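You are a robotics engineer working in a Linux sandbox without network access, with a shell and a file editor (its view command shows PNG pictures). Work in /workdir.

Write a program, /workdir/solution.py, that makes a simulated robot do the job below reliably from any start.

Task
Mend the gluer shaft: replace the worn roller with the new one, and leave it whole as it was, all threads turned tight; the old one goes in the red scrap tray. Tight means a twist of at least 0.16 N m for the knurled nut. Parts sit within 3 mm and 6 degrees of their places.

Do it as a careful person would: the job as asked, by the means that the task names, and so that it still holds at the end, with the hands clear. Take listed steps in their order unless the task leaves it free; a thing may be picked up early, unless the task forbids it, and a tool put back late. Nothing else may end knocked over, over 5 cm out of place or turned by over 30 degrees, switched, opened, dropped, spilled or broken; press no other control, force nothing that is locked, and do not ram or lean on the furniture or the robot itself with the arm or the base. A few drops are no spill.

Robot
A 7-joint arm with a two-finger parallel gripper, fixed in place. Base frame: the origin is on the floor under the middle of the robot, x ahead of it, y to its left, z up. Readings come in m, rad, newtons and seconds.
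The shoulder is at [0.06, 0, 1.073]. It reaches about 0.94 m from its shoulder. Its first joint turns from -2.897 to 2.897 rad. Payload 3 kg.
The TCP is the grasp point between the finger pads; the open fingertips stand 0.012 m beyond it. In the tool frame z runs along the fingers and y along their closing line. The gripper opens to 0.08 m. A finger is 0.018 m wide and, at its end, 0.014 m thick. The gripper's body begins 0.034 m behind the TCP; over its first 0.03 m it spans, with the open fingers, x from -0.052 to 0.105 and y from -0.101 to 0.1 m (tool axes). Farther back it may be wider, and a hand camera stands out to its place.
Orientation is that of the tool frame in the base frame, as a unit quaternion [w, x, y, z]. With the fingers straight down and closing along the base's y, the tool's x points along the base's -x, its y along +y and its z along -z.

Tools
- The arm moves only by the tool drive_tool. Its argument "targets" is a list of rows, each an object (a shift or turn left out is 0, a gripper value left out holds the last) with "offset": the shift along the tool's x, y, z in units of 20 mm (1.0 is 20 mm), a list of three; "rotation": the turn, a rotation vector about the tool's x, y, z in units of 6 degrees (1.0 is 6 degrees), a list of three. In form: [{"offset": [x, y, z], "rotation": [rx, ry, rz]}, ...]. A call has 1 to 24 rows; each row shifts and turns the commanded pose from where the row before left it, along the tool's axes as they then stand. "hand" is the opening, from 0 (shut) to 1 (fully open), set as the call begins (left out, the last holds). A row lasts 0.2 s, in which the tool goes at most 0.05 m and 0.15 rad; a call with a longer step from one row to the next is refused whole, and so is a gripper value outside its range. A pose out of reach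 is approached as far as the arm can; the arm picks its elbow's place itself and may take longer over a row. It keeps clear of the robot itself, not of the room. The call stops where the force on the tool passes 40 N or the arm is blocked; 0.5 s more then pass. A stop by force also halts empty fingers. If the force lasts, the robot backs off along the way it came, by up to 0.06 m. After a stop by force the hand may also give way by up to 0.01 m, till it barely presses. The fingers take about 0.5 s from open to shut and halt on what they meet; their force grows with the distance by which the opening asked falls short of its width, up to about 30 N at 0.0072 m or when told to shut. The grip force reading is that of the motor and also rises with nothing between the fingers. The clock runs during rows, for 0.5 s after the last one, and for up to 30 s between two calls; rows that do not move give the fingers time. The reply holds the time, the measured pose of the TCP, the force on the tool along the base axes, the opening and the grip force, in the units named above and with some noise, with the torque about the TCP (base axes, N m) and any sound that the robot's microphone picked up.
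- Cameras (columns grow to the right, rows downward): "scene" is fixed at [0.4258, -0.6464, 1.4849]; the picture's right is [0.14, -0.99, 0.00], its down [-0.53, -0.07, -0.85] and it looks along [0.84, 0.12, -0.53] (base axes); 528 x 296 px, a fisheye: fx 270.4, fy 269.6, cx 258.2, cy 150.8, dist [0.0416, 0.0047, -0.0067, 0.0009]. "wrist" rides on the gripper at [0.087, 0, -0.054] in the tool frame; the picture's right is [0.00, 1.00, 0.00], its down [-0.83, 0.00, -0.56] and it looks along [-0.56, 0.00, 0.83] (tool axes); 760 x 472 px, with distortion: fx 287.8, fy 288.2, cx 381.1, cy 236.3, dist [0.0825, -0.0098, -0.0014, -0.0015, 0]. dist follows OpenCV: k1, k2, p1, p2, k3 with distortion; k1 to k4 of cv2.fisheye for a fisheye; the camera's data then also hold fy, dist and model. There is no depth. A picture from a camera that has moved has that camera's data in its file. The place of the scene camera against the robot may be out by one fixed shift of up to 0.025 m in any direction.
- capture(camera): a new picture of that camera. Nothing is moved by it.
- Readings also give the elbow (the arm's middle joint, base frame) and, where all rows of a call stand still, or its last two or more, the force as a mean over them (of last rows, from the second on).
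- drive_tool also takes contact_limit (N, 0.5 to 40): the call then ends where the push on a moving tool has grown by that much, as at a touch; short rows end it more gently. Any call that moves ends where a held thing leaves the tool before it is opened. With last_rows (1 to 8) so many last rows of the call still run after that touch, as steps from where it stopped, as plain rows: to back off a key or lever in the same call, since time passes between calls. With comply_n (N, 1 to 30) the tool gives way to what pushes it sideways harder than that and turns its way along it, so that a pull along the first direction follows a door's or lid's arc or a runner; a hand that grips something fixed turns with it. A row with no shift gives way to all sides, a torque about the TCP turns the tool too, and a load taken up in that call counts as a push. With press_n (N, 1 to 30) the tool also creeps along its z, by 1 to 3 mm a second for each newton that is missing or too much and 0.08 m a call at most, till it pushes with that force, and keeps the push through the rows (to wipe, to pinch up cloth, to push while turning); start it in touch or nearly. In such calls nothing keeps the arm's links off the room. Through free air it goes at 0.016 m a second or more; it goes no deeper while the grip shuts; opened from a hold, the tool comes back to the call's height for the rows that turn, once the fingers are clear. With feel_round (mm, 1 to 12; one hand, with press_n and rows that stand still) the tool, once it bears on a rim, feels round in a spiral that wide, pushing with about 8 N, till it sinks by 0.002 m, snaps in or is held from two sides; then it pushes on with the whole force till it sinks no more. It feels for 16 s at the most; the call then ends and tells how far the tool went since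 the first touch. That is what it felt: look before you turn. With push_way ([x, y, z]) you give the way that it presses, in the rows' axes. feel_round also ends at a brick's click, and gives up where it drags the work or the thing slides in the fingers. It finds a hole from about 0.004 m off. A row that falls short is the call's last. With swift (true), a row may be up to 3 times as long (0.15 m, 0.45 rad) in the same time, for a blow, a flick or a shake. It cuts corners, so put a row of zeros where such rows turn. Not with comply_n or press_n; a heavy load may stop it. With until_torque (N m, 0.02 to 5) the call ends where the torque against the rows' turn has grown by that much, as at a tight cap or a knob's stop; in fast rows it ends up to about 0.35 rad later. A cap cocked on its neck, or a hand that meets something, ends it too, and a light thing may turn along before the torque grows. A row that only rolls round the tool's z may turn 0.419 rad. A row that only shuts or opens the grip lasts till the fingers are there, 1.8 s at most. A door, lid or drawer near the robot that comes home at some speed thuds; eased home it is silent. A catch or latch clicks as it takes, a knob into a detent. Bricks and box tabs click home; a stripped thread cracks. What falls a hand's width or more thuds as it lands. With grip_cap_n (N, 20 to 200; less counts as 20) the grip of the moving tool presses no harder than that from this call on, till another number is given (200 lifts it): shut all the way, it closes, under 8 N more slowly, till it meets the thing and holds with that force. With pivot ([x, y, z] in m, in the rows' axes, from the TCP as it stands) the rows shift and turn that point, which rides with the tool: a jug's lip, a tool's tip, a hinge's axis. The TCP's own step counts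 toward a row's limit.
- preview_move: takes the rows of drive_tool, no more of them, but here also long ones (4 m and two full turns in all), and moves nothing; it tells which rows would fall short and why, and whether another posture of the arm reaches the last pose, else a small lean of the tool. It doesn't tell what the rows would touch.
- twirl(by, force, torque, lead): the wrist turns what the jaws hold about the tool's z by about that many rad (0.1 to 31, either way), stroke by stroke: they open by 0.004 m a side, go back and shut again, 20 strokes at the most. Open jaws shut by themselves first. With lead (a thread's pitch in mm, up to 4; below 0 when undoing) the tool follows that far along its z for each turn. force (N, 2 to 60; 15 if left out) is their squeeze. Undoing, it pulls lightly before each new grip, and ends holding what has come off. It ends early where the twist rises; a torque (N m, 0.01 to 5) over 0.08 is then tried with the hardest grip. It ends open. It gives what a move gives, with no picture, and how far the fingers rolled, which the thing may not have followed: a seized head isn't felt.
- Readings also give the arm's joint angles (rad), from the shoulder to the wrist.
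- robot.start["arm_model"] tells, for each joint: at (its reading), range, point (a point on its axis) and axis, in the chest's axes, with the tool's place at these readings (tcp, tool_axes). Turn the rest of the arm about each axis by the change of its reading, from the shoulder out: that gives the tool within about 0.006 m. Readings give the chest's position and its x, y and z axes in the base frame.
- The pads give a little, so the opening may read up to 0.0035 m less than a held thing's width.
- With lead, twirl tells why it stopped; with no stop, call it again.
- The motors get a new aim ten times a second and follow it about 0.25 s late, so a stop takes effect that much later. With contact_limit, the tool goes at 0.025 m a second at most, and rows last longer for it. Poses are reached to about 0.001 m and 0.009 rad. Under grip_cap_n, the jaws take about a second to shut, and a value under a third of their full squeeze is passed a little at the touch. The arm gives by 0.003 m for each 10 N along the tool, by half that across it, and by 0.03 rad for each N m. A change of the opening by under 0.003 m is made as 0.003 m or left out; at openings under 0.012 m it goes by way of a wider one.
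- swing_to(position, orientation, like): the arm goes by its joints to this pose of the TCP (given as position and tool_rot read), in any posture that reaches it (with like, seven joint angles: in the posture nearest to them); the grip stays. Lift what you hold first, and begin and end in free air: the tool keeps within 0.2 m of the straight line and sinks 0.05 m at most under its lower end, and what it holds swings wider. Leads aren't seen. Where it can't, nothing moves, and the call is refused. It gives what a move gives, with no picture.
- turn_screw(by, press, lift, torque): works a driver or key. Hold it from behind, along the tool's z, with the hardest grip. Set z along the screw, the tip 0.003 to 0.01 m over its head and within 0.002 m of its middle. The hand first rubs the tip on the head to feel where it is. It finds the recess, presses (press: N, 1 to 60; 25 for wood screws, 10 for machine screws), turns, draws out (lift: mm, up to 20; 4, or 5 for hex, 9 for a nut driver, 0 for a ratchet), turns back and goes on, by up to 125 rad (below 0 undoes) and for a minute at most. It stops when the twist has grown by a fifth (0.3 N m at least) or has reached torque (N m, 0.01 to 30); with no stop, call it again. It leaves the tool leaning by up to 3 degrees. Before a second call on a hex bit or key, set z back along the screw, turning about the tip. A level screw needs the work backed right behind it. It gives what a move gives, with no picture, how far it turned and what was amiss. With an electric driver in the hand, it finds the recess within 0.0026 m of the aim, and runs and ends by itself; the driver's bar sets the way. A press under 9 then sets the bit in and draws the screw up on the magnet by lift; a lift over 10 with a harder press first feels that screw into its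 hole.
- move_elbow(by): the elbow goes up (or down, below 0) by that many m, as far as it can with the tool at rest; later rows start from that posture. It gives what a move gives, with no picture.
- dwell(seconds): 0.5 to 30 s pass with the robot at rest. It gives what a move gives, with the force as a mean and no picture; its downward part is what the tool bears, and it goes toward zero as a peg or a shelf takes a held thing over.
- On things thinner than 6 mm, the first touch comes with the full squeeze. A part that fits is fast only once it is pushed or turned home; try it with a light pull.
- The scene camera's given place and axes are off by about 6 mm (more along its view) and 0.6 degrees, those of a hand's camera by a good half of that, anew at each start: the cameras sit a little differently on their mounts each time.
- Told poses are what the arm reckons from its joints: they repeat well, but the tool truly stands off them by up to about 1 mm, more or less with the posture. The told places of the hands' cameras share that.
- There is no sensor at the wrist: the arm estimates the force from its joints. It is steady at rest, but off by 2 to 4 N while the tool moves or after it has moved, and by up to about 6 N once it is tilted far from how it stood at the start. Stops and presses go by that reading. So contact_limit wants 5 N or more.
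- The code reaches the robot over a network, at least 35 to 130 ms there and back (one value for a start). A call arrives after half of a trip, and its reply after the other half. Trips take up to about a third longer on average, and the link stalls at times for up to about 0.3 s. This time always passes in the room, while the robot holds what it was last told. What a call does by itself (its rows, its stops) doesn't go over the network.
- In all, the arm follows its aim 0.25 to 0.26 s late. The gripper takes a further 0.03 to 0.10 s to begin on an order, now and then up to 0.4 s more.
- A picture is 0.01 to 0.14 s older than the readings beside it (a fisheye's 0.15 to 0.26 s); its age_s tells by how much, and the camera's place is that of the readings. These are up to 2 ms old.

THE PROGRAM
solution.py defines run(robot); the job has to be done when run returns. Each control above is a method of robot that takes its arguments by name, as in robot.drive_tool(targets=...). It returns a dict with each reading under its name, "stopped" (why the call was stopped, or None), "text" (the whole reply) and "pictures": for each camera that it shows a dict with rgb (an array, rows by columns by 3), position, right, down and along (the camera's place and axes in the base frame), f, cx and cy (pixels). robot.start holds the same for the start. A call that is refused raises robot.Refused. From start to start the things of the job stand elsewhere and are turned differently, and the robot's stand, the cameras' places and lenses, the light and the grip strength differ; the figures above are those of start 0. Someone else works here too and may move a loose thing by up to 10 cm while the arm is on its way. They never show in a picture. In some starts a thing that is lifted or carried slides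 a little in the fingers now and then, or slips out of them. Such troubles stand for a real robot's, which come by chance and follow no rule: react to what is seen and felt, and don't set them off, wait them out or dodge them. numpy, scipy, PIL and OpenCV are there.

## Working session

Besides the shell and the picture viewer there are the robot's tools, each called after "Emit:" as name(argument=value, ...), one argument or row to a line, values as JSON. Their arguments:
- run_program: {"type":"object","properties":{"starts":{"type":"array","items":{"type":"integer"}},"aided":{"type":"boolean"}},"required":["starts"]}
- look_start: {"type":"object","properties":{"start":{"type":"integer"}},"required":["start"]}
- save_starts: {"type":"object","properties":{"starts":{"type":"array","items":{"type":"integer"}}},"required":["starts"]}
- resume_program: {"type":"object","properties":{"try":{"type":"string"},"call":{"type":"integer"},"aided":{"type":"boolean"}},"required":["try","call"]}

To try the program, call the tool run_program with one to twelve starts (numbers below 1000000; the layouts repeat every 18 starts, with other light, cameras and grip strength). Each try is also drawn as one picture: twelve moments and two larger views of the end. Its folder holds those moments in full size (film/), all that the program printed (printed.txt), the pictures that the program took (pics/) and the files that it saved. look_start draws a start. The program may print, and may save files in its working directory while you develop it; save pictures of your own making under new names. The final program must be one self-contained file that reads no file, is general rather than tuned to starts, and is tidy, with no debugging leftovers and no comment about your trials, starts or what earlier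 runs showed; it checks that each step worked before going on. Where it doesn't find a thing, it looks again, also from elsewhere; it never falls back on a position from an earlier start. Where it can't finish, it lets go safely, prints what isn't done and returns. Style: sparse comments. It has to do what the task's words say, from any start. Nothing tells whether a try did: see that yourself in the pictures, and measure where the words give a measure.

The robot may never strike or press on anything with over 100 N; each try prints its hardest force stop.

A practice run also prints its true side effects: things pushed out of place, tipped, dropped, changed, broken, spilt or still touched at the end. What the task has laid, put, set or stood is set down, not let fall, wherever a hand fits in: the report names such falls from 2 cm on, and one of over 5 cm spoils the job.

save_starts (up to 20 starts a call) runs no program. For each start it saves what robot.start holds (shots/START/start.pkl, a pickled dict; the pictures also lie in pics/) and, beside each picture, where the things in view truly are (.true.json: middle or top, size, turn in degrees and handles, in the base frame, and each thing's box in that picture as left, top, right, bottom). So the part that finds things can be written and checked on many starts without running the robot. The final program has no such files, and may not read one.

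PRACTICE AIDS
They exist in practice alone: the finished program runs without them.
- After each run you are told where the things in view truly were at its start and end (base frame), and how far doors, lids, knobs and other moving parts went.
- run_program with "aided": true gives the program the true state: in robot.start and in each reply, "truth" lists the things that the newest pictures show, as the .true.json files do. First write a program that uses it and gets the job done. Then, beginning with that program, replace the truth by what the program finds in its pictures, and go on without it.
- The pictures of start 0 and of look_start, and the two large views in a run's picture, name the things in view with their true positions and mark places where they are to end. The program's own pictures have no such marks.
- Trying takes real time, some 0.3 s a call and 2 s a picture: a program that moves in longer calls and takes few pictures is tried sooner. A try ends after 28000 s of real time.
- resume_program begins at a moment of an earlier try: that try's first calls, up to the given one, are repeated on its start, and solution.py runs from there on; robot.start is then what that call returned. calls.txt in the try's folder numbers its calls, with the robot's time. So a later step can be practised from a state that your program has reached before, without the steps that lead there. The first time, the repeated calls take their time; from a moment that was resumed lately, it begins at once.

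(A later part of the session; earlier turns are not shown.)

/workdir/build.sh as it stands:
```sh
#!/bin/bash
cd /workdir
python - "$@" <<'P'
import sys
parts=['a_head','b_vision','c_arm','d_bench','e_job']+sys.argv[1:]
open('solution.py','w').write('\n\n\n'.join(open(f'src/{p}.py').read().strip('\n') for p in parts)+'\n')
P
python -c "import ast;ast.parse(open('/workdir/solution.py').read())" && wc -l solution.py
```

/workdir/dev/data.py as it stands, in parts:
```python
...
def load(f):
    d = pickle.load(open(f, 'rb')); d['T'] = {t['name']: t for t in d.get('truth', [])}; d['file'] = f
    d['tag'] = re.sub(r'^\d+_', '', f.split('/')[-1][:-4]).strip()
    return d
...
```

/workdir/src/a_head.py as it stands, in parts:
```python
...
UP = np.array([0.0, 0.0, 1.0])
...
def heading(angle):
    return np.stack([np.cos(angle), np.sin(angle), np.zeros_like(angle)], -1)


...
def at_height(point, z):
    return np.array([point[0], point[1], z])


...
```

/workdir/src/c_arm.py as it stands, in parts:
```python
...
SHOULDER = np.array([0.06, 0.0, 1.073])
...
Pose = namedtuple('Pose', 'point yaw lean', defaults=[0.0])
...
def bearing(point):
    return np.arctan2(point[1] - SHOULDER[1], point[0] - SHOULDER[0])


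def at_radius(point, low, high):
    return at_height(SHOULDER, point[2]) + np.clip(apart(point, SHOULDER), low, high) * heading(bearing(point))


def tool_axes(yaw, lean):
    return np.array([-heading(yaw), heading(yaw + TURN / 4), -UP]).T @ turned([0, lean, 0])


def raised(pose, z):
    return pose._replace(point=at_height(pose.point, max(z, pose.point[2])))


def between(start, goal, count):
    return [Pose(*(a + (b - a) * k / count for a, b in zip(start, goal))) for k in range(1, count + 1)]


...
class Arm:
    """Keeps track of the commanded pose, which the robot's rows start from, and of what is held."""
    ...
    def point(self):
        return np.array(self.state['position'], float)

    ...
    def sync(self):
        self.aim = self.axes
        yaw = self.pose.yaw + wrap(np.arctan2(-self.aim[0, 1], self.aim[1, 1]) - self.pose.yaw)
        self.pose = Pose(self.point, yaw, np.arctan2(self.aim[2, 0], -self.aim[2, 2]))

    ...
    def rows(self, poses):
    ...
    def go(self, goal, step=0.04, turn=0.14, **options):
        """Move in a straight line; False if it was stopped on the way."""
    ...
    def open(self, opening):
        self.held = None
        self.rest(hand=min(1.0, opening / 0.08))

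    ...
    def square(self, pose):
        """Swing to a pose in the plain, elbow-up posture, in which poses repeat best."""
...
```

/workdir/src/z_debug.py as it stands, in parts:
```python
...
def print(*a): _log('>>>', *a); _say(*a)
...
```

```bash
cd /workdir; for d in runs/021_start39 runs/023_start57 runs/023_start62 runs/023_start63 runs/023_start69 runs/023_start71 runs/023_start88; do echo == $d; grep "scrap.free.take_off" -A1 $d/log.txt | cut -c1-220; done; grep -l "passed its limit" runs/*/log.txt
```

```text
== runs/021_start39
#112 171.9 scrap.free.take_off._ap.approach.travel n=18  p=[0.721, 0.0022, 0.9294] F=[-1.3, -1.2, 0.8] Tz=0.27 w=0.0802 g=0.1 q3=-0.017  
      approach worn roller [ 0.7244 -0.0006  0.8402] turn 2.35 lean 0.73 open 0.076 room 0.0711 spare 0.208
#113 172.9 scrap.free.take_off n=2  p=[0.7218, 0.0023, 0.8844] F=[-0.5, 0.1, 2.5] Tz=0.13 w=0.0802 g=0.0 q3=-0.042  
#114 178.3 scrap.free.take_off.lift_off.grip.feel n=24 {'contact_limit': 8} p=[0.7223, 0.0015, 0.8367] F=[-2.8, -0.4, 1.3] Tz=0.26 w=0.0802 g=0.0 q3=-0.068  
#115 179.3 scrap.free.take_off.lift_off.grip.feel n=2 {'contact_limit': 8} p=[0.7222, 0.0015, 0.8332] F=[-1.9, -0.6, 1.4] Tz=0.27 w=0.0802 g=0.0 q3=-0.07  
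#116 180.8 scrap.free.take_off.lift_off.grip.shut_on.rest n=1 {'hand': 0.0, 'grip_cap_n': 200} p=[0.7223, 0.0019, 0.8333] F=[-2.0, -0.3, 1.6] Tz=0.31 w=0.0555 g=35.3 q3=-0.07  
#117 183.1 scrap.free.take_off.lift_off n=9 {'comply_n': 4} p=[0.7222, 0.0021, 0.9027] F=[-1.5, -0.5, 0.3] Tz=0.17 w=0.0555 g=35.0 q3=-0.035  
#118 183.9 scrap.free.take_off.lift_off n=1  p=[0.7212, 0.0017, 0.9291] F=[-1.9, 0.0, 0.6] Tz=0.15 w=0.0555 g=34.4 q3=-0.017  
#120 185.9 scrap._ap.approach.travel n=5  p=[0.775, -0.1551, 0.9301] F=[-1.6, -0.7, 0.6] Tz=0.14 w=0.0555 g=34.3 q3=0.361  
== runs/023_start57
#99 159.9 scrap.free.take_off._ap.approach.travel n=18  p=[0.7221, 0.0006, 0.9301] F=[1.3, 0.7, -0.2] Tz=-0.13 w=0.08 g=0.0 q3=-0.003  
      approach worn roller [ 0.7251 -0.0025  0.8404] turn 2.35 lean 0.73 open 0.076 room 0.0708 spare 0.207
#100 160.9 scrap.free.take_off n=2  p=[0.7226, 0.0003, 0.8854] F=[-0.4, -0.5, 0.8] Tz=0.27 w=0.08 g=0.1 q3=-0.03  
#101 166.3 scrap.free.take_off.lift_off.grip.feel n=24 {'contact_limit': 8} p=[0.7226, -0.0005, 0.8377] F=[0.6, -0.8, 0.2] Tz=0.21 w=0.08 g=0.1 q3=-0.054  
#102 167.2 scrap.free.take_off.lift_off.grip.feel n=2 {'contact_limit': 8} p=[0.7229, -0.0004, 0.834] F=[0.0, -0.4, 0.2] Tz=0.23 w=0.08 g=0.0 q3=-0.056  
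#103 168.9 scrap.free.take_off.lift_off.grip.shut_on.rest n=1 {'hand': 0.0, 'grip_cap_n': 200} p=[0.723, -0.0001, 0.8331] F=[0.0, 0.4, 0.7] Tz=0.11 w=0.0554 g=41.1 q3=-0.056  
#104 171.3 scrap.free.take_off.lift_off n=9 {'comply_n': 4} p=[0.723, -0.0005, 0.904] F=[0.4, 0.2, 0.3] Tz=0.19 w=0.0554 g=41.3 q3=-0.017  
#105 172.2 scrap.free.take_off.lift_off n=1  p=[0.7222, 0.0002, 0.9292] F=[-0.4, -1.2, -0.1] Tz=0.07 w=0.0554 g=41.3 q3=-0.009  
#107 174.8 scrap._ap.approach.travel n=5  p=[0.7736, -0.1547, 0.9306] F=[-0.1, 0.2, -0.3] Tz=0.1 w=0.0554 g=40.6 q3=0.325  
== runs/023_start62
#102 158.8 scrap.free.take_off._ap.approach.travel n=18  p=[0.4727, 0.548, 0.9307] F=[-1.5, 1.8, -2.1] Tz=-0.04 w=0.0798 g=0.0 q3=0.014  
      approach worn roller [0.4766 0.5478 0.84  ] turn 2.35 lean 0.73 open 0.076 room 0.0706 spare 0.184
#103 159.8 scrap.free.take_off n=2  p=[0.4724, 0.5469, 0.8854] F=[-1.9, 0.9, -1.9] Tz=-0.19 w=0.0798 g=0.1 q3=-0.01  
#104 165.2 scrap.free.take_off.lift_off.grip.feel n=24 {'contact_limit': 8} p=[0.4733, 0.5469, 0.8372] F=[-2.8, 3.1, -0.4] Tz=-0.12 w=0.0798 g=0.1 q3=-0.03  
#105 166.1 scrap.free.take_off.lift_off.grip.feel n=2 {'contact_limit': 8} p=[0.4732, 0.547, 0.8333] F=[-1.9, 1.5, -1.5] Tz=-0.06 w=0.0798 g=0.0 q3=-0.033  
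#106 167.6 scrap.free.take_off.lift_off.grip.shut_on.rest n=1 {'hand': 0.0, 'grip_cap_n': 200} p=[0.4729, 0.5472, 0.8333] F=[-2.0, 3.5, -0.8] Tz=-0.28 w=0.0552 g=40.2 q3=-0.031  
#107 169.9 scrap.free.take_off.lift_off n=9 {'comply_n': 4} p=[0.4739, 0.5467, 0.9032] F=[0.2, 0.7, -2.2] Tz=-0.26 w=0.0552 g=40.9 q3=0.016  
#108 170.7 scrap.free.take_off.lift_off n=1  p=[0.4722, 0.547, 0.9302] F=[-1.0, 2.0, -3.5] Tz=-0.27 w=0.0552 g=41.1 q3=0.031  
#110 172.3 scrap._ap.approach.travel n=5  p=[0.6594, 0.4799, 0.9301] F=[-1.6, 0.8, -3.2] Tz=-0.16 w=0.0552 g=41.3 q3=0.068  
== runs/023_start63
#98 153.8 scrap.free.take_off._ap.approach.travel n=18  p=[0.6218, 0.2515, 0.9296] F=[0.4, 1.0, 0.1] Tz=-0.07 w=0.0797 g=0.1 q3=0.017  
      approach worn roller [0.6255 0.2502 0.8404] turn 2.35 lean 0.73 open 0.076 room 0.0613 spare 0.252
#99 154.8 scrap.free.take_off n=2  p=[0.622, 0.2519, 0.8853] F=[0.2, -0.1, -0.3] Tz=-0.2 w=0.0797 g=0.1 q3=-0.002  
#100 160.2 scrap.free.take_off.lift_off.grip.feel n=24 {'contact_limit': 8} p=[0.6224, 0.2513, 0.8377] F=[1.5, 1.2, -0.1] Tz=-0.17 w=0.0797 g=0.1 q3=-0.019  
#101 161.2 scrap.free.take_off.lift_off.grip.feel n=2 {'contact_limit': 8} p=[0.6224, 0.2512, 0.8342] F=[0.6, 0.9, 0.0] Tz=-0.03 w=0.0797 g=0.0 q3=-0.021  
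#102 162.7 scrap.free.take_off.lift_off.grip.shut_on.rest n=1 {'hand': 0.0, 'grip_cap_n': 200} p=[0.6224, 0.2512, 0.8334] F=[1.4, 0.5, -0.1] Tz=-0.21 w=0.0555 g=33.0 q3=-0.019  
#103 165.0 scrap.free.take_off.lift_off n=9 {'comply_n': 4} p=[0.6231, 0.2508, 0.9035] F=[-0.1, -0.5, -1.5] Tz=-0.11 w=0.0555 g=32.9 q3=0.012  
#104 165.8 scrap.free.take_off.lift_off n=1  p=[0.6207, 0.2521, 0.93] F=[1.1, 0.6, -0.9] Tz=-0.22 w=0.0555 g=32.6 q3=0.026  
#106 167.7 scrap._ap.approach.travel n=6  p=[0.5142, 0.1671, 0.9299] F=[0.7, 0.4, -1.7] Tz=-0.28 w=0.0555 g=33.0 q3=0.059  
== runs/023_start69
#103 165.0 scrap.free.take_off._ap.approach.travel n=18  p=[0.4723, 0.5476, 0.9301] F=[-2.6, 1.0, 1.3] Tz=-0.02 w=0.0798 g=0.0 q3=0.021  
      approach worn roller [0.4765 0.5481 0.8405] turn 2.35 lean 0.73 open 0.076 room 0.0711 spare 0.184
#104 166.0 scrap.free.take_off n=2  p=[0.4723, 0.5477, 0.8847] F=[-2.3, 1.0, 1.5] Tz=-0.03 w=0.0798 g=0.1 q3=0.002  
#105 171.4 scrap.free.take_off.lift_off.grip.feel n=24 {'contact_limit': 8} p=[0.4734, 0.5473, 0.8374] F=[-1.0, 1.5, 0.7] Tz=0.02 w=0.0798 g=0.1 q3=-0.024  
#106 172.4 scrap.free.take_off.lift_off.grip.feel n=2 {'contact_limit': 8} p=[0.473, 0.5481, 0.8333] F=[-2.2, 0.8, 2.5] Tz=0.08 w=0.0798 g=0.0 q3=-0.026  
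#107 174.0 scrap.free.take_off.lift_off.grip.shut_on.rest n=1 {'hand': 0.0, 'grip_cap_n': 200} p=[0.473, 0.5475, 0.8332] F=[-3.3, 0.4, 2.1] Tz=0.05 w=0.0552 g=32.4 q3=-0.026  
#108 176.4 scrap.free.take_off.lift_off n=9 {'comply_n': 4} p=[0.4732, 0.5476, 0.9033] F=[-1.5, -0.5, 1.1] Tz=-0.03 w=0.0552 g=32.5 q3=0.024  
#109 177.2 scrap.free.take_off.lift_off n=1  p=[0.4734, 0.5469, 0.9301] F=[-2.9, 0.7, 0.2] Tz=-0.12 w=0.0552 g=32.8 q3=0.037  
#111 179.2 scrap._ap.approach.travel n=6  p=[0.6603, 0.4788, 0.9304] F=[-2.9, 2.6, -1.1] Tz=-0.16 w=0.0552 g=32.9 q3=0.087  
== runs/023_start71
#99 155.6 scrap.free.take_off._ap.approach.travel n=18  p=[0.5443, 0.5477, 0.9301] F=[3.7, -0.1, 0.1] Tz=0.19 w=0.0799 g=0.0 q3=0.021  
      approach worn roller [0.5477 0.5478 0.8399] turn 2.35 lean 0.73 open 0.076 room 0.0707 spare 0.140
#100 156.6 scrap.free.take_off n=2  p=[0.5433, 0.5472, 0.8845] F=[2.0, 0.2, -0.2] Tz=0.15 w=0.0799 g=0.1 q3=-0.01  
#101 161.9 scrap.free.take_off.lift_off.grip.feel n=24 {'contact_limit': 8} p=[0.5444, 0.5479, 0.8372] F=[3.2, 0.4, -0.1] Tz=0.04 w=0.0799 g=0.0 q3=-0.037  
#102 162.9 scrap.free.take_off.lift_off.grip.feel n=2 {'contact_limit': 8} p=[0.5445, 0.5477, 0.8334] F=[3.0, 0.1, -0.2] Tz=0.11 w=0.0799 g=0.0 q3=-0.038  
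#103 164.4 scrap.free.take_off.lift_off.grip.shut_on.rest n=1 {'hand': 0.0, 'grip_cap_n': 200} p=[0.5445, 0.5477, 0.8333] F=[3.1, 0.0, 0.0] Tz=0.08 w=0.0553 g=27.1 q3=-0.038  
#104 166.8 scrap.free.take_off.lift_off n=9 {'comply_n': 4} p=[0.5446, 0.5474, 0.9032] F=[1.9, 0.7, -2.8] Tz=-0.07 w=0.0553 g=27.3 q3=0.01  
#105 167.5 scrap.free.take_off.lift_off n=1  p=[0.5433, 0.5475, 0.9295] F=[2.8, 0.7, -0.3] Tz=0.07 w=0.0553 g=27.4 q3=0.03  
#107 169.2 scrap._ap.approach.travel n=5  p=[0.7292, 0.4787, 0.9307] F=[1.5, 0.7, 0.6] Tz=0.23 w=0.0553 g=27.0 q3=0.173  
== runs/023_start88
#99 167.0 scrap.free.take_off._ap.approach.travel n=18  p=[0.1916, 0.6876, 0.9297] F=[-0.1, 0.1, 1.7] Tz=0.04 w=0.0799 g=0.0 q3=0.007  
      approach worn roller [0.1948 0.6897 0.8397] turn 2.35 lean 0.73 open 0.076 room 0.0682 spare 0.170
#100 168.0 scrap.free.take_off n=2  p=[0.1917, 0.6873, 0.8843] F=[-0.1, -0.8, 1.5] Tz=0.22 w=0.0799 g=0.0 q3=-0.016  
#101 173.5 scrap.free.take_off.lift_off.grip.feel n=24 {'contact_limit': 8} p=[0.1918, 0.6877, 0.8367] F=[0.4, -0.2, 2.0] Tz=0.19 w=0.0799 g=0.1 q3=-0.07  
#102 174.5 scrap.free.take_off.lift_off.grip.feel n=2 {'contact_limit': 8} p=[0.1918, 0.6876, 0.8329] F=[0.2, 0.2, 0.5] Tz=0.19 w=0.0799 g=0.0 q3=-0.072  
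#103 176.0 scrap.free.take_off.lift_off.grip.shut_on.rest n=1 {'hand': 0.0, 'grip_cap_n': 200} p=[0.1918, 0.6876, 0.8331] F=[0.4, 0.0, 0.6] Tz=0.2 w=0.0552 g=41.9 q3=-0.072  
#104 178.5 scrap.free.take_off.lift_off n=9 {'comply_n': 4} p=[0.1925, 0.6872, 0.9028] F=[-0.4, -0.9, 1.1] Tz=0.13 w=0.0552 g=42.1 q3=-0.019  
#105 179.5 scrap.free.take_off.lift_off n=1  p=[0.1922, 0.6881, 0.9296] F=[1.3, 0.2, 0.2] Tz=0.14 w=0.0552 g=42.2 q3=0.002  
#107 182.1 scrap._ap.approach.travel n=8  p=[0.3213, 0.4813, 0.9288] F=[-1.3, 0.5, 2.3] Tz=0.03 w=0.0552 g=42.4 q3=-0.082  
runs/023_start39/log.txt
```

```bash
cd /workdir; python - <<'P'
import pickle,numpy as np
np.set_printoptions(precision=3,suppress=True)
d=pickle.load(open('runs/023_start39/14_scrap.pkl','rb'))
print(d.keys()); print(d['last']['text']); 
for t in d['truth']: print(t)
d=pickle.load(open('runs/023_start39/15_scrap.pkl','rb'))
print(d['last']['text']); 
d=pickle.load(open('shots/0/start.pkl','rb'))
print(d['arm_model'])
P
```

```text
dict_keys(['stopped', 'text', 'taken', 'truth', 'pictures', 'last', 'job'])
time: 149.8
position: [0.7245, -0.0003, 0.9295]
tool_rot: [0.001, -0.001, 1.0, -0.002]
ft_force: [0.0, -0.7, -0.2]
mean force: [0.01, -0.71, -0.15]
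torque: [0.08, -0.19, 0.02]
grip_width: 0.0802
grip_force: 0.1
joint angles: [0.012, 0.501, -0.014, 1.742, 0.003, 0.897, -0.005]
elbow: [0.2839, 0.0022, 1.311]
joints allow a turn about the tool's z of: [2.618, -4.189]
chest position: [-0.0, -0.0001, 1.0729]
chest axes: [[1.0, 0.0, 0.0], [0.0, 1.0, 0.0], [0.0, 0.0, 1.0]]
{'name': 'belt roller', 'centre': [0.725, 0.0, 0.793], 'size': [0.056, 0.056, 0.022], 'yaw': -90.0, 'tilt': 0, 'foot_top_z': [0.782, 0.804]}
{'name': 'new roller', 'centre': [0.578, -0.173, 0.751], 'size': [0.056, 0.056, 0.022], 'yaw': 67.0, 'tilt': 0, 'foot_top_z': [0.74, 0.762]}
{'name': 'long spacer sleeve', 'centre': [0.636, 0.156, 0.753], 'size': [0.032, 0.032, 0.026], 'yaw': -74.0, 'tilt': 0, 'foot_top_z': [0.74, 0.766]}
{'name': 'knurled nut', 'centre': [0.546, 0.0, 0.747], 'size': [0.04, 0.04, 0.014], 'yaw': 44.0, 'tilt': 0, 'foot_top_z': [0.74, 0.754]}
{'name': 'worn roller', 'centre': [0.725, 0.0, 0.829], 'size': [0.056, 0.056, 0.022], 'yaw': -90.0, 'tilt': 0, 'foot_top_z': [0.818, 0.84]}
{'name': 'red scrap tray', 'top': [0.779, -0.155, 0.744], 'size': [0.124, 0.094], 'yaw': 102.0}
{'name': 'scrap tray', 'centre': [0.779, -0.155, 0.752], 'size': [0.13, 0.1, 0.025], 'yaw': 102.0, 'tilt': 0, 'foot_top_z': [0.74, 0.765]}
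{'name': 'leaflet', 'centre': [0.993, -0.003, 0.873], 'size': [0.42, 0.193, 0.265], 'yaw': -94.0, 'tilt': 0, 'foot_top_z': [0.74, 1.005]}
time: 172.5
position: [0.6516, -0.141, 0.9297]
tool_rot: [0.019, 0.932, -0.05, 0.357]
ft_force: [-0.9, -2.0, 1.1]
torque: [0.38, -0.2, 0.34]
grip_width: 0.0551
grip_force: 34.2
joint angles: [0.003, 0.391, -0.454, 2.288, -0.97, -0.408, -2.332]
elbow: [0.249, -0.0352, 1.3371]
joints allow a turn about the tool's z of: [6.283, -1.571]
chest position: [0.0001, 0.0001, 1.0731]
chest axes: [[1.0, 0.0, -0.0001], [0.0, 1.0, 0.0], [0.0001, 0.0, 1.0]]
stops so far: 3, the hardest at 61 N
{'at': [0.04084, -0.49358, 0.0103, 2.45882, 0.00593, 1.17722, 0.04782], 'range': [[-2.86234, 2.86234], [-1.72788, 1.72788], [-2.86234, 2.86234], [0.10472, 3.03687], [-2.86234, 2.86234], [-0.57596, 3.12414], [-3.64774, 2.07694]], 'point': [[0.06, 0.0, 0.0], [0.06, 0.0, 0.0], [-0.0896, -0.0061, 0.2783], [-0.017, -0.0023, 0.3174], [0.3687, 0.0167, 0.246], [0.3687, 0.0167, 0.246], [0.4565, 0.0209, 0.1389]], 'axis': [[0.0, 0.0, 1.0], [-0.0409, 0.9992, 0.0], [-0.4734, -0.0194, 0.8806], [-0.05, 0.9987, -0.0049], [0.9222, 0.0443, -0.3842], [-0.0478, 0.9989, 0.0005], [-0.0007, 0.0005, -1.0]], 'slides': [False, False, False, False, False, False, False], 'tcp': [0.4565, 0.021, 0.0389], 'tool_axes': [[-1.0, 0.0001, 0.0007], [0.0001, 1.0, 0.0005], [-0.0007, 0.0005, -1.0]]}
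```

```bash
cd /workdir; cat > src/z_exp.py <<'P'
def run(robot):
    arm = Arm(robot)
    print(robot.start['text'])
    p = arm.pose
    print(p)
    arm.go(raised(p, p.point[2] + 0.07), step=0.008, comply_n=4)
    print(arm.state['text'], arm.state['stopped'])
    print([t for t in arm.state.get('truth', [])])
    r = robot.capture(camera='wrist')
    print([t for t in r.get('truth', [])])
P
./build.sh z_exp
```

```text
1335 solution.py
```

Emit:
resume_program(
  try="023_start39",
  call=103,
  aided=true,
)

```text
start 39: the program ran to its end; ended at 165 s after 2 calls; force stops 1, the hardest at 40 N; side effects: shaft worn is still touched; picture: runs/024_start39/film.png
truly, at the start (base frame, m): shaft collar middle [0.725, 0.0, 0.776], turned -90.0 degrees; belt roller middle [0.725, 0.0, 0.793], turned -90.0 degrees; new roller middle [0.578, -0.173, 0.751], turned 67.0 degrees; long spacer sleeve middle [0.725, 0.0, 0.853], turned -90.0 degrees; knurled nut middle [0.725, 0.0, 0.874], turned -90.0 degrees; worn roller middle [0.725, 0.0, 0.829], turned -90.0 degrees; red scrap tray top [0.779, -0.155, 0.744], turned 102.0 degrees
truly, at the end (base frame, m): belt roller middle [0.725, 0.0, 0.793], turned -90.0 degrees; short spacer sleeve middle [0.725, 0.0, 0.811], turned -90.0 degrees; new roller middle [0.578, -0.173, 0.751], turned 67.0 degrees; long spacer sleeve middle [0.636, 0.156, 0.753], turned -74.0 degrees; knurled nut middle [0.546, 0.0, 0.747], turned 44.0 degrees; worn roller middle [0.725, 0.0, 0.856], turned -86.0 degrees; red scrap tray top [0.779, -0.155, 0.744], turned 102.0 degrees; scrap tray middle [0.779, -0.155, 0.752], turned 102.0 degrees; leaflet middle [0.993, -0.003, 0.873], turned -94.0 degrees
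 pose is now the measured one stopped in row 5: the force on the tool passed its limit at 40 N (the readings are from after the stop); the commanded pose is now the measured one
[{'name': 'shaft collar', 'centre': [0.725, 0.0, 0.776], 'size': [0.04, 0.04, 0.012], 'yaw': -90.0, 'tilt': 0, 'foot_top_z': [0.77, 0.782]}, {'name': 'belt roller', 'centre': [0.725, 0.0, 0.793], 'size': [0.056, 0.056, 0.022], 'yaw': -90.0, 'tilt': 0, 'foot_top_z': [0.782, 0.804]}, {'name': 'new roller', 'centre': [0.578, -0.173, 0.751], 'size': [0.056, 0.056, 0.022], 'yaw': 67.0, 'tilt': 0, 'foot_top_z': [0.74, 0.762]}, {'name': 'long spacer sleeve', 'centre': [0.636, 0.156, 0.753], 'size': [0.032, 0.032, 0.026], 'yaw': -74.0, 'tilt': 0, 'foot_top_z': [0.74, 0.766]}, {'name': 'knurled nut', 'centre': [0.546, 0.0, 0.747], 'size': [0.04, 0.04, 0.014], 'yaw': 44.0, 'tilt': 0, 'foot_top_z': [0.74, 0.754]}, {'name': 'worn roller', 'centre': [0.725, 0.0, 0.856], 'size': [0.056, 0.056, 0.022], 'yaw': -86.0, 'tilt': 0, 'foot_top_z': [0.845, 0.867]}, {'name': 'red scrap tray', 'top': [0.779, -0.155, 0.744], 'size': [0.124, 0.094], 'yaw': 102.0}, {'name': 'scrap tray', 'centre': [0.779, -0.155, 0.752], 'size': [0.13, 0.1, 0.025], 'yaw': 102.0, 'tilt': 0, 'foot_top_z': [0.74, 0.765]}, {'name': 'leaflet', 'centre': [0.993, -0.003, 0.873], 'size': [0.42, 0.193, 0.265], 'yaw': -94.0, 'tilt': 0, 'foot_top_z': [0.74, 1.005]}]
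[{'name': 'belt roller', 'centre': [0.725, 0.0, 0.793], 'size': [0.056, 0.056, 0.022], 'yaw': -90.0, 'tilt': 0, 'foot_top_z': [0.782, 0.804]}, {'name': 'new roller', 'centre': [0.578, -0.173, 0.751], 'size': [0.056, 0.056, 0.022], 'yaw': 67.0, 'tilt': 0, 'foot_top_z': [0.74, 0.762]}, {'name': 'long spacer sleeve', 'centre': [0.636, 0.156, 0.753], 'size': [0.032, 0.032, 0.026], 'yaw': -74.0, 'tilt': 0, 'foot_top_z': [0.74, 0.766]}, {'name': 'knurled nut', 'centre': [0.546, 0.0, 0.747], 'size': [0.04, 0.04, 0.014], 'yaw': 44.0, 'tilt': 0, 'foot_top_z': [0.74, 0.754]}, {'name': 'worn roller', 'centre': [0.725, 0.0, 0.856], 'size': [0.056, 0.056, 0.022], 'yaw': -86.0, 'tilt': 0, 'foot_top_z': [0.845, 0.867]}, {'name': 'red scrap tray', 'top': [0.779, -0.155, 0.744], 'size': [0.124, 0.094], 'yaw': 102.0}, {'name': 'scrap tray', 'centre': [0.779, -0.155, 0.752], 'size': [0.13, 0.1, 0.025], 'yaw': 102.0, 'tilt': 0, 'foot_top_z': [0.74, 0.765]}, {'name': 'leaflet', 'centre': [0.993, -0.003, 0.873], 'size': [0.42, 0.193, 0.265], 'yaw': -94.0, 'tilt': 0, 'foot_top_z': [0.74, 1.005]}]
```

```bash
cd /workdir; cat > src/z_exp.py <<'P'
def run(robot):
    arm = Arm(robot)
    p = arm.pose
    f = open('log.txt', 'w')
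    print(robot.start['text'], p, file=f)
    for k in range(1, 10):
        arm.go(raised(p, p.point[2] + 0.008 * k), step=0.008)
        s = arm.state
        print(s['position'], s['tool_rot'], s['ft_force'], s['torque'], s['stopped'], file=f)
        r = robot.capture(camera='wrist')
        print([(t['centre'], t['yaw'], t['tilt']) for t in r.get('truth', []) if 'worn' in t['name']], file=f)
P
./build.sh z_exp
```

```text
1336 solution.py
```

Emit:
resume_program(
  try="023_start39",
  call=103,
  aided=true,
)

```text
start 39: the program ran to its end; ended at 173 s after 18 calls; force stops 0; side effects: shaft worn is still touched; picture: runs/025_start39/film.png
truly, at the start (base frame, m): shaft collar middle [0.725, 0.0, 0.776], turned -90.0 degrees; belt roller middle [0.725, 0.0, 0.793], turned -90.0 degrees; new roller middle [0.578, -0.173, 0.751], turned 67.0 degrees; long spacer sleeve middle [0.725, 0.0, 0.853], turned -90.0 degrees; knurled nut middle [0.725, 0.0, 0.874], turned -90.0 degrees; worn roller middle [0.725, 0.0, 0.829], turned -90.0 degrees; red scrap tray top [0.779, -0.155, 0.744], turned 102.0 degrees
truly, at the end (base frame, m): belt roller middle [0.725, 0.0, 0.793], turned -90.0 degrees; short spacer sleeve middle [0.725, 0.0, 0.811], turned -90.0 degrees; new roller middle [0.578, -0.173, 0.751], turned 67.0 degrees; long spacer sleeve middle [0.636, 0.156, 0.753], turned -74.0 degrees; knurled nut middle [0.546, 0.0, 0.747], turned 44.0 degrees; worn roller middle [0.725, -0.001, 0.901], turned -90.0 degrees; red scrap tray top [0.779, -0.155, 0.744], turned 102.0 degrees; scrap tray middle [0.779, -0.155, 0.752], turned 102.0 degrees; leaflet middle [0.993, -0.003, 0.873], turned -94.0 degrees
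```

```bash
cd /workdir; cat runs/025_start39/log.txt
```

```text
time: 163.7
position: [0.7224, 0.0021, 0.8333]
tool_rot: [0.136, 0.863, -0.36, 0.328]
ft_force: [-1.1, -0.1, 1.7]
mean force: [-1.14, -0.05, 1.76]
torque: [0.14, -0.12, 0.16]
grip_width: 0.0551
grip_force: 34.4
joint angles: [0.106, 0.609, -0.073, 1.923, -1.41, 0.485, -1.035]
elbow: [0.308, 0.0199, 1.285]
joints allow a turn about the tool's z of: [3.142, -2.618]
chest position: [-0.0, -0.0001, 1.0729]
chest axes: [[1.0, 0.0, 0.0], [0.0, 1.0, 0.0], [0.0, 0.0, 1.0]] Pose(point=array([0.7224, 0.0021, 0.8333]), yaw=np.float64(2.3517282683947025), lean=np.float64(0.7258222186524459))
[0.7223, 0.0022, 0.8407] [0.136, 0.863, -0.36, 0.327] [-1.4, -0.3, -0.8] [0.16, -0.47, 0.04] None
[([0.725, 0.0, 0.837], -90.0, 0)]
[0.7224, 0.002, 0.8494] [0.136, 0.863, -0.361, 0.328] [-2.0, -0.9, 0.5] [0.17, -0.23, 0.15] None
[([0.725, 0.0, 0.845], -90.0, 0)]
[0.7221, 0.0021, 0.8576] [0.136, 0.862, -0.361, 0.328] [0.6, -0.5, -1.1] [0.1, -0.34, 0.11] None
[([0.725, 0.0, 0.853], -90.0, 0)]
[0.7224, 0.002, 0.8657] [0.136, 0.863, -0.361, 0.328] [-1.2, -1.1, -0.4] [0.16, -0.19, 0.07] None
[([0.725, 0.0, 0.861], -90.0, 0)]
[0.7224, 0.0019, 0.8741] [0.136, 0.862, -0.361, 0.328] [-1.7, -1.1, -0.8] [0.05, -0.3, 0.07] None
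[([0.725, 0.0, 0.87], -90.0, 0)]
[0.7222, 0.0014, 0.8816] [0.136, 0.863, -0.361, 0.328] [-1.5, -0.9, -1.5] [0.04, -0.26, 0.09] None
[([0.725, -0.001, 0.877], -90.0, 0)]
[0.7227, 0.0013, 0.8901] [0.136, 0.863, -0.36, 0.328] [-0.8, -2.2, -0.7] [0.16, -0.28, 0.04] None
[([0.725, -0.001, 0.886], -90.0, 0)]
[0.7215, 0.0011, 0.8969] [0.136, 0.863, -0.361, 0.328] [-1.2, -1.5, -0.3] [0.22, -0.31, 0.21] None
[([0.724, -0.001, 0.893], -90.0, 0)]
[0.7222, 0.0016, 0.9054] [0.136, 0.863, -0.36, 0.328] [-0.5, -0.4, 0.1] [-0.02, -0.22, -0.01] None
[([0.725, -0.001, 0.901], -90.0, 0)]
```

```bash
cd /workdir; cat > src/z_exp.py <<'P'
def run(robot):
    arm = Arm(robot)
    f = open('log.txt', 'w', buffering=1)
    print(robot.start['text'], file=f)
    for side in 1.4, 0.95, 1.85:
        pose = Pose(SHOULDER + 0.45 * heading(side) + 0.08 * UP, side)
        print(side, robot.preview_move(targets=arm.rows(between(arm.pose, pose, 8)))['text'], file=f)
    for _ in range(2):
        try:
            r = robot.move_elbow(by=0.1)
            print(r['text'], file=f)
            arm.state = r; arm.sync()
        except robot.Refused as e: print('REF', e, file=f)
    for side in 1.4, 0.95, 1.85, 1.4:
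        pose = Pose(SHOULDER + 0.45 * heading(side) + 0.08 * UP, side)
        print(side, robot.preview_move(targets=arm.rows(between(arm.pose, pose, 8)))['text'], file=f)
        arm.square(pose)
        print(arm.state['text'], file=f)
P
./build.sh z_exp
```

```text
1343 solution.py
```

Emit:
run_program(
  starts=[52],
  aided=true,
)

```text
start 52: the program ran to its end; ended at 11 s after 17 calls; force stops 0; side effects: none; picture: runs/026_start52/film.png
truly, at the start (base frame, m): shaft collar middle [0.194, 0.69, 0.776], turned -45.0 degrees; belt roller middle [0.194, 0.69, 0.793], turned -45.0 degrees; short spacer sleeve middle [0.194, 0.69, 0.811], turned -45.0 degrees; new roller middle [0.283, 0.622, 0.751], turned 31.0 degrees; long spacer sleeve middle [0.194, 0.69, 0.853], turned -45.0 degrees; knurled nut middle [0.194, 0.69, 0.874], turned -45.0 degrees; worn roller middle [0.194, 0.69, 0.829], turned -45.0 degrees; red scrap tray top [0.324, 0.48, 0.744], turned 47.0 degrees
truly, at the end (base frame, m): shaft collar middle [0.194, 0.69, 0.776], turned -45.0 degrees; belt roller middle [0.194, 0.69, 0.793], turned -45.0 degrees; new roller middle [0.283, 0.622, 0.751], turned 31.0 degrees; long spacer sleeve middle [0.194, 0.69, 0.853], turned -45.0 degrees; knurled nut middle [0.194, 0.69, 0.874], turned -45.0 degrees; worn roller middle [0.194, 0.69, 0.829], turned -45.0 degrees; red scrap tray top [0.324, 0.48, 0.744], turned 47.0 degrees
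```

```bash
cd /workdir; cat runs/026_start52/log.txt | grep -v "chest\|grip_\|torque\|ft_force"
```

```text
time: 0.0
position: [-0.1328, 0.349, 1.1748]
tool_rot: [0.0, 0.0, 1.0, 0.001]
joint angles: [0.998, -0.81, 0.787, 2.276, 0.538, 1.511, 1.569]
elbow: [-0.091, -0.127, 1.3328]
1.4 would fall short: row 2, 3, 4, 5, 6, 7, 8 (row 2: the arm would meet the robot's body; short by 0.009 m and 0.052 rad; another posture of the arm reaches the last pose)
0.95 would fall short: row 2, 3, 4, 5, 6, 7, 8 (row 2: the arm would meet the robot's body; short by 0.038 m and 0.07 rad; another posture of the arm reaches the last pose)
1.85 would fall short: row 6 (row 6: the arm would meet the robot's body; short by 0.013 m and 0.227 rad; another posture of the arm reaches the last pose)
time: 1.4
position: [-0.1328, 0.349, 1.1748]
tool_rot: [0.0, 0.0, 1.0, 0.001]
joint angles: [1.044, -0.78, 0.764, 2.279, 0.51, 1.491, 1.597]
elbow: [-0.0801, -0.1268, 1.3399]
out of reach, approached as far as the arm can: row 1
time: 2.3
position: [-0.1328, 0.349, 1.1748]
tool_rot: [0.0, 0.0, 1.0, 0.001]
joint angles: [1.042, -0.78, 0.764, 2.279, 0.51, 1.491, 1.597]
elbow: [-0.0801, -0.1268, 1.3399]
out of reach, approached as far as the arm can: row 1
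1.4 would fall short: row 2, 3, 4, 5, 6, 7, 8 (row 2: the arm would meet the robot's body; short by 0.009 m and 0.052 rad; another posture of the arm reaches the last pose)
time: 5.0
position: [-0.0696, 0.3709, 1.1694]
tool_rot: [-0.001, -0.163, 0.987, 0.0]
joint angles: [0.244, -1.414, 0.864, 2.225, 0.972, 1.998, 0.642]
elbow: [-0.2499, -0.013, 1.1751]
out of reach, approached as far as the arm can: row 3 (row 3: the arm would meet the robot's body; short by 0.019 m and 0.087 rad)
joints allow a turn about the tool's z of: [1.571, 0.0]
0.95 would fall short: row 1, 2, 3, 4, 5, 6, 7, 8 (row 1: the arm would meet the robot's body; short by 0.049 m and 0.07 rad; another posture of the arm reaches the last pose)
time: 6.1
position: [-0.07, 0.3707, 1.1695]
tool_rot: [0.0, -0.162, 0.987, 0.0]
joint angles: [0.246, -1.414, 0.864, 2.225, 0.97, 1.997, 0.646]
elbow: [-0.2499, -0.013, 1.1751]
out of reach, approached as far as the arm can: row 1 (row 1: the arm would meet the robot's body; short by 0.039 m and 0.07 rad)
joints allow a turn about the tool's z of: [1.571, 0.0]
1.85 every row is in reach
time: 9.6
position: [-0.0639, 0.4325, 1.1529]
tool_rot: [0.0, 0.8, -0.6, 0.001]
joint angles: [0.002, -1.508, 0.923, 2.096, 1.148, 2.084, -0.941]
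elbow: [-0.2521, 0.065, 1.142]
joints allow a turn about the tool's z of: [1.222, 0.0]
1.4 would fall short: row 2, 3, 4, 5, 6, 7, 8 (row 2: the arm would meet the robot's body; short by 0.024 m and 0.052 rad; another posture of the arm reaches the last pose)
time: 10.8
position: [-0.05, 0.4336, 1.1529]
tool_rot: [0.0, 0.791, -0.612, 0.001]
joint angles: [-0.04, -1.531, 0.911, 2.101, 1.155, 2.103, -0.953]
elbow: [-0.2511, 0.0771, 1.1357]
out of reach, approached as far as the arm can: row 1 (row 1: the arm would meet the robot's body; short by 0.02 m and 0.052 rad)
joints allow a turn about the tool's z of: [0.873, 0.0]
```

```bash
cd /workdir; cat runs/026_start52/pics/000_scene.json | head -c 600; ls runs/026_start52/film; python -c "
from PIL import Image
import glob
for f in sorted(glob.glob('runs/026_start52/film/*'))[:1]: print(f, Image.open(f).size)
print(Image.open('runs/026_start52/film.png').size)"
```

```text
{"position": [0.2388, -0.4798, 1.3275], "right": [0.7314, -0.682, 0.0], "down": [-0.3059, -0.3281, -0.8937], "along": [0.6095, 0.6537, -0.4486], "f": 270.4, "cx": 258.2, "cy": 150.8, "fy": 269.6, "dist": [0.0416, 0.0047, -0.0067, 0.0009], "model": "fisheye", "age_s": 0.248}00_0s.png
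01_0s.png
02_5s.png
03_5s.png
04_5s.png
05_5s.png
06_11s.png
07_11s.png
08_11s.png
09_11s.png
10_11s.png
11_11s.png
runs/026_start52/film/00_0s.png (640, 400)
(1280, 1000)
```

View /workdir/runs/026_start52/film.png

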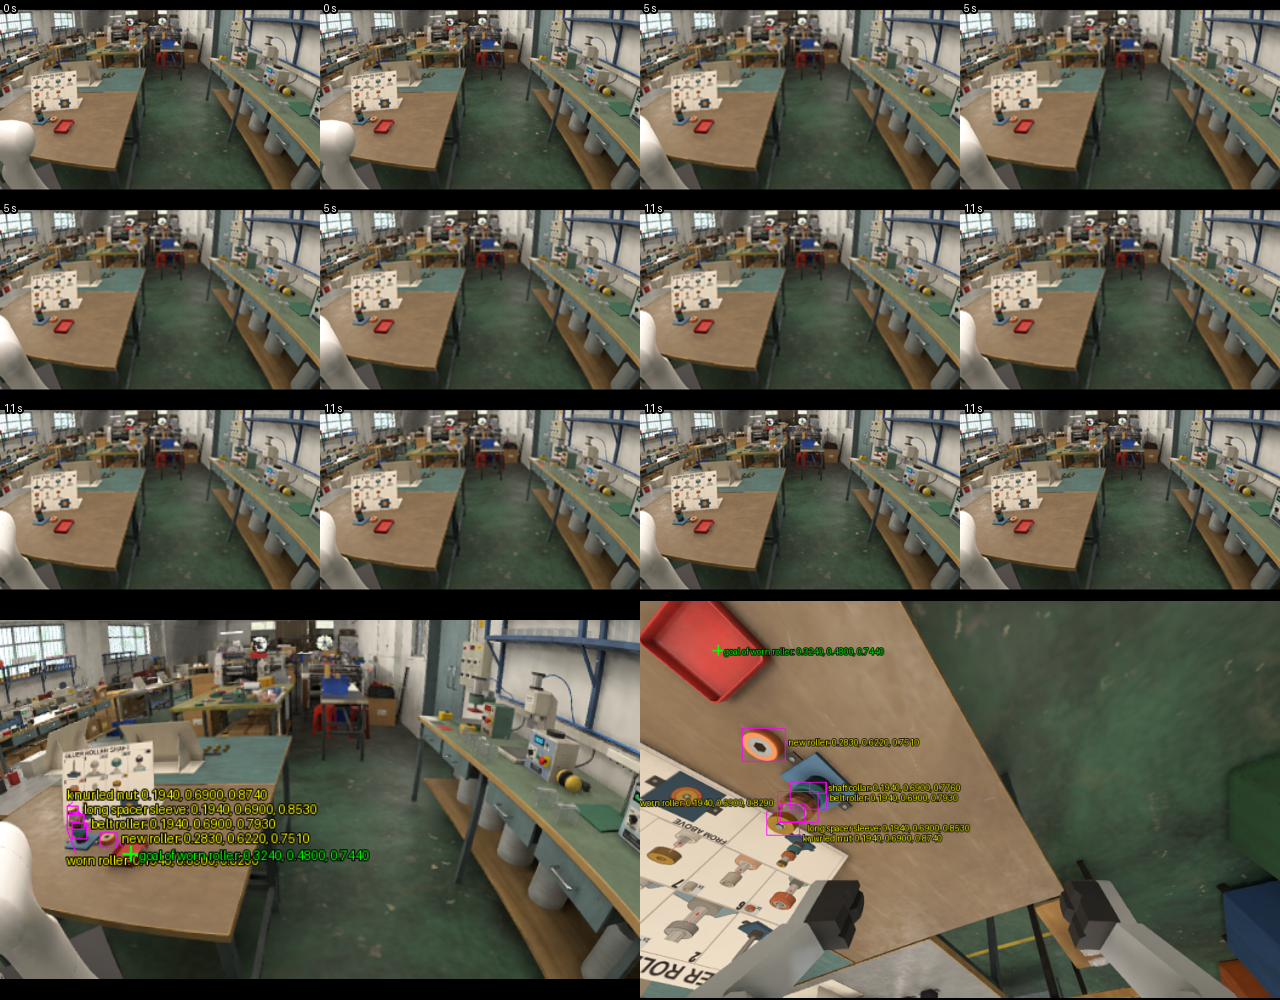

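```bash
cd /workdir; cat > src/z_exp.py <<'P'
def run(robot):
    arm = Arm(robot)
    f = open('log.txt', 'w', buffering=1)
    print(robot.start['text'], file=f)
    for r in 0.47, 0.54:
        arm.go(arm.pose._replace(point=at_radius(at_height(arm.point, SHOULDER[2] + 0.08), r, 1)))
        print(arm.state['text'], file=f)
    for side in 1.4, 0.95, 1.85, 1.4:
        pose = Pose(SHOULDER + 0.45 * heading(side) + 0.08 * UP, side)
        print(side, robot.preview_move(targets=arm.rows(between(arm.pose, pose, 8)))['text'], file=f)
        arm.square(pose)
        print(arm.state['text'], file=f)
P
./build.sh z_exp
```

```text
1337 solution.py
```

Emit:
run_program(
  starts=[52,34],
  aided=true,
)

```text
start 52: the program ran to its end; ended at 11 s after 14 calls; force stops 0; side effects: none; picture: runs/027_start52/film.png
truly, at the start (base frame, m): shaft collar middle [0.194, 0.69, 0.776], turned -45.0 degrees; belt roller middle [0.194, 0.69, 0.793], turned -45.0 degrees; short spacer sleeve middle [0.194, 0.69, 0.811], turned -45.0 degrees; new roller middle [0.283, 0.622, 0.751], turned 31.0 degrees; long spacer sleeve middle [0.194, 0.69, 0.853], turned -45.0 degrees; knurled nut middle [0.194, 0.69, 0.874], turned -45.0 degrees; worn roller middle [0.194, 0.69, 0.829], turned -45.0 degrees; red scrap tray top [0.324, 0.48, 0.744], turned 47.0 degrees
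truly, at the end (base frame, m): shaft collar middle [0.194, 0.69, 0.776], turned -45.0 degrees; belt roller middle [0.194, 0.69, 0.793], turned -45.0 degrees; short spacer sleeve middle [0.194, 0.69, 0.811], turned -45.0 degrees; new roller middle [0.283, 0.622, 0.751], turned 31.0 degrees; long spacer sleeve middle [0.194, 0.69, 0.853], turned -45.0 degrees; knurled nut middle [0.194, 0.69, 0.874], turned -45.0 degrees; worn roller middle [0.194, 0.69, 0.829], turned -45.0 degrees; red scrap tray top [0.324, 0.48, 0.744], turned 47.0 degrees

start 34: the program ran to its end; ended at 12 s after 10 calls; force stops 0; side effects: none; picture: runs/027_start34/film.png
truly, at the start (base frame, m): shaft collar middle [0.194, 0.69, 0.776], turned -45.0 degrees; belt roller middle [0.194, 0.69, 0.793], turned -45.0 degrees; short spacer sleeve middle [0.194, 0.69, 0.811], turned -45.0 degrees; new roller middle [0.283, 0.622, 0.751], turned 31.0 degrees; long spacer sleeve middle [0.194, 0.69, 0.853], turned -45.0 degrees; knurled nut middle [0.194, 0.69, 0.874], turned -45.0 degrees; worn roller middle [0.194, 0.69, 0.829], turned -45.0 degrees; red scrap tray top [0.324, 0.48, 0.744], turned 47.0 degrees
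truly, at the end (base frame, m): belt roller middle [0.194, 0.69, 0.793], turned -45.0 degrees; new roller middle [0.283, 0.622, 0.751], turned 31.0 degrees; long spacer sleeve middle [0.194, 0.69, 0.853], turned -45.0 degrees; knurled nut middle [0.194, 0.69, 0.874], turned -45.0 degrees; worn roller middle [0.194, 0.69, 0.829], turned -45.0 degrees; red scrap tray top [0.324, 0.48, 0.744], turned 47.0 degrees; scrap tray middle [0.324, 0.48, 0.752], turned 47.0 degrees
```

```bash
cd /workdir; cat runs/027_start52/log.txt runs/027_start34/log.txt | grep -v "chest\|grip_\|torque\|ft_force\|tool_rot\|time"
```

```text
position: [-0.1328, 0.349, 1.1748]
joint angles: [0.998, -0.81, 0.787, 2.276, 0.538, 1.511, 1.569]
elbow: [-0.091, -0.127, 1.3328]
position: [-0.1671, 0.4117, 1.1522]
joint angles: [0.546, -0.96, 1.084, 2.096, 0.806, 1.616, 1.417]
elbow: [-0.1802, -0.0609, 1.286]
joints allow a turn about the tool's z of: [0.873, -0.175]
position: [-0.2012, 0.4728, 1.1525]
joint angles: [0.271, -1.026, 1.225, 1.855, 0.942, 1.705, 1.415]
elbow: [-0.207, 0.0061, 1.2609]
joints allow a turn about the tool's z of: [0.698, 0.0]
1.4 would fall short: row 4, 5, 6, 7, 8 (row 4: the arm would meet the robot's body; short by 0.009 m and 0.035 rad; another posture of the arm reaches the last pose)
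position: [-0.0404, 0.4596, 1.153]
joint angles: [-0.105, -1.496, 0.942, 2.039, 1.185, 2.087, 0.208]
elbow: [-0.243, 0.099, 1.1449]
out of reach, approached as far as the arm can: row 5 (row 5: the arm would meet the robot's body; short by 0.008 m and 0.035 rad)
joints allow a turn about the tool's z of: [0.175, 0.0]
0.95 would fall short: row 1, 2, 3, 4, 5, 6, 7, 8 (row 1: the arm would meet the robot's body; short by 0.047 m and 0.035 rad; another posture of the arm reaches the last pose)
position: [-0.0408, 0.4596, 1.153]
joint angles: [-0.105, -1.497, 0.942, 2.037, 1.185, 2.087, 0.213]
elbow: [-0.243, 0.099, 1.1449]
out of reach, approached as far as the arm can: row 1 (row 1: the arm would meet the robot's body; short by 0.037 m and 0.035 rad)
joints allow a turn about the tool's z of: [0.175, 0.0]
1.85 every row is in reach
position: [-0.0638, 0.4317, 1.1531]
joint angles: [0.002, -1.518, 0.916, 2.101, 1.152, 2.086, -0.942]
elbow: [-0.253, 0.0649, 1.1401]
joints allow a turn about the tool's z of: [1.222, 0.0]
1.4 would fall short: row 2, 3, 4, 5, 6, 7, 8 (row 2: the arm would meet the robot's body; short by 0.023 m and 0.052 rad; another posture of the arm reaches the last pose)
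position: [-0.0487, 0.4328, 1.1524]
joint angles: [-0.042, -1.541, 0.906, 2.11, 1.161, 2.105, -0.953]
elbow: [-0.2509, 0.0782, 1.1328]
out of reach, approached as far as the arm can: row 1 (row 1: the arm would meet the robot's body; short by 0.018 m and 0.035 rad)
joints allow a turn about the tool's z of: [0.698, 0.0]
position: [-0.0693, 0.4396, 1.1176]
joint angles: [1.173, -0.377, 0.614, 2.271, 0.23, 1.192, 1.667]
elbow: [-0.0049, -0.0309, 1.3922]
position: [-0.0722, 0.4509, 1.153]
joint angles: [1.155, -0.354, 0.616, 2.161, 0.211, 1.281, 1.679]
elbow: [-0.0022, -0.0231, 1.3931]
joints allow a turn about the tool's z of: [0.349, -5.585]
position: [-0.0918, 0.5184, 1.1536]
joint angles: [1.11, -0.091, 0.719, 1.934, 0.061, 1.278, 1.808]
elbow: [0.0261, 0.0541, 1.393]
joints allow a turn about the tool's z of: [0.175, -5.411]
1.4 every row is in reach
position: [0.1366, 0.4436, 1.1535]
joint angles: [1.182, -0.353, 0.19, 2.224, 0.07, 1.262, -0.058]
elbow: [0.033, -0.024, 1.398]
0.95 every row is in reach
position: [0.3205, 0.3672, 1.1528]
joint angles: [0.939, -0.342, 0.012, 2.224, 0.007, 1.262, -0.003]
elbow: [0.0419, -0.022, 1.398]
1.85 every row is in reach
position: [-0.0635, 0.4323, 1.1528]
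joint angles: [1.792, -0.346, 0.049, 2.225, 0.019, 1.262, -0.016]
elbow: [0.063, -0.0291, 1.3982]
1.4 every row is in reach
position: [0.1379, 0.4439, 1.1523]
joint angles: [1.401, -0.342, -0.003, 2.225, -0.002, 1.257, -0.002]
elbow: [0.055, -0.028, 1.3981]
```

```bash
cd /workdir; cat > src/z_exp.py <<'P'
def run(robot):
    arm = Arm(robot)
    f = open('log.txt', 'w', buffering=1)
    print(robot.start['text'], file=f)
    q = arm.state['joint angles']
    done = False
    for r, z in (0.55, 0.08), (0.6, 0.05), (0.5, 0.08):
      for q1 in (q[0], q[0] - 0.5, 0, None):
        pose = arm.pose._replace(point=at_radius(at_height(arm.point, SHOULDER[2] + z), r, 1))
        side = float(bearing(pose.point))
        kw = {} if q1 is None else dict(like=[q1, 0, side - q1, 1.9, 0, 1.25, side - float(pose.yaw)])
        try:
            arm.state = robot.swing_to(position=pose.point.tolist(), orientation=np.roll(Rotation.from_matrix(tool_axes(pose.yaw, 0)).as_quat(), 1).tolist(), **kw)
            arm.sync()
            print(r, q1, arm.state['text'], file=f); done = True; break
        except robot.Refused as e: print(r, q1, 'REF', e, file=f)
      if done: break
    for side in 1.4, 0.95, 1.85, 1.4:
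        pose = Pose(SHOULDER + 0.45 * heading(side) + 0.08 * UP, side)
        print(side, robot.preview_move(targets=arm.rows(between(arm.pose, pose, 8)))['text'], file=f)
        arm.square(pose)
        print(arm.state['text'], file=f)
P
./build.sh z_exp
```

```text
1347 solution.py
```

Emit:
run_program(
  starts=[52],
  aided=true,
)

```text
start 52: the program ran to its end; ended at 10 s after 16 calls; force stops 0; side effects: none; picture: runs/028_start52/film.png
truly, at the start (base frame, m): shaft collar middle [0.194, 0.69, 0.776], turned -45.0 degrees; belt roller middle [0.194, 0.69, 0.793], turned -45.0 degrees; short spacer sleeve middle [0.194, 0.69, 0.811], turned -45.0 degrees; new roller middle [0.283, 0.622, 0.751], turned 31.0 degrees; long spacer sleeve middle [0.194, 0.69, 0.853], turned -45.0 degrees; knurled nut middle [0.194, 0.69, 0.874], turned -45.0 degrees; worn roller middle [0.194, 0.69, 0.829], turned -45.0 degrees; red scrap tray top [0.324, 0.48, 0.744], turned 47.0 degrees
truly, at the end (base frame, m): shaft collar middle [0.194, 0.69, 0.776], turned -45.0 degrees; belt roller middle [0.194, 0.69, 0.793], turned -45.0 degrees; new roller middle [0.283, 0.622, 0.751], turned 31.0 degrees; long spacer sleeve middle [0.194, 0.69, 0.853], turned -45.0 degrees; knurled nut middle [0.194, 0.69, 0.874], turned -45.0 degrees; worn roller middle [0.194, 0.69, 0.829], turned -45.0 degrees; red scrap tray top [0.324, 0.48, 0.744], turned 47.0 degrees
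```

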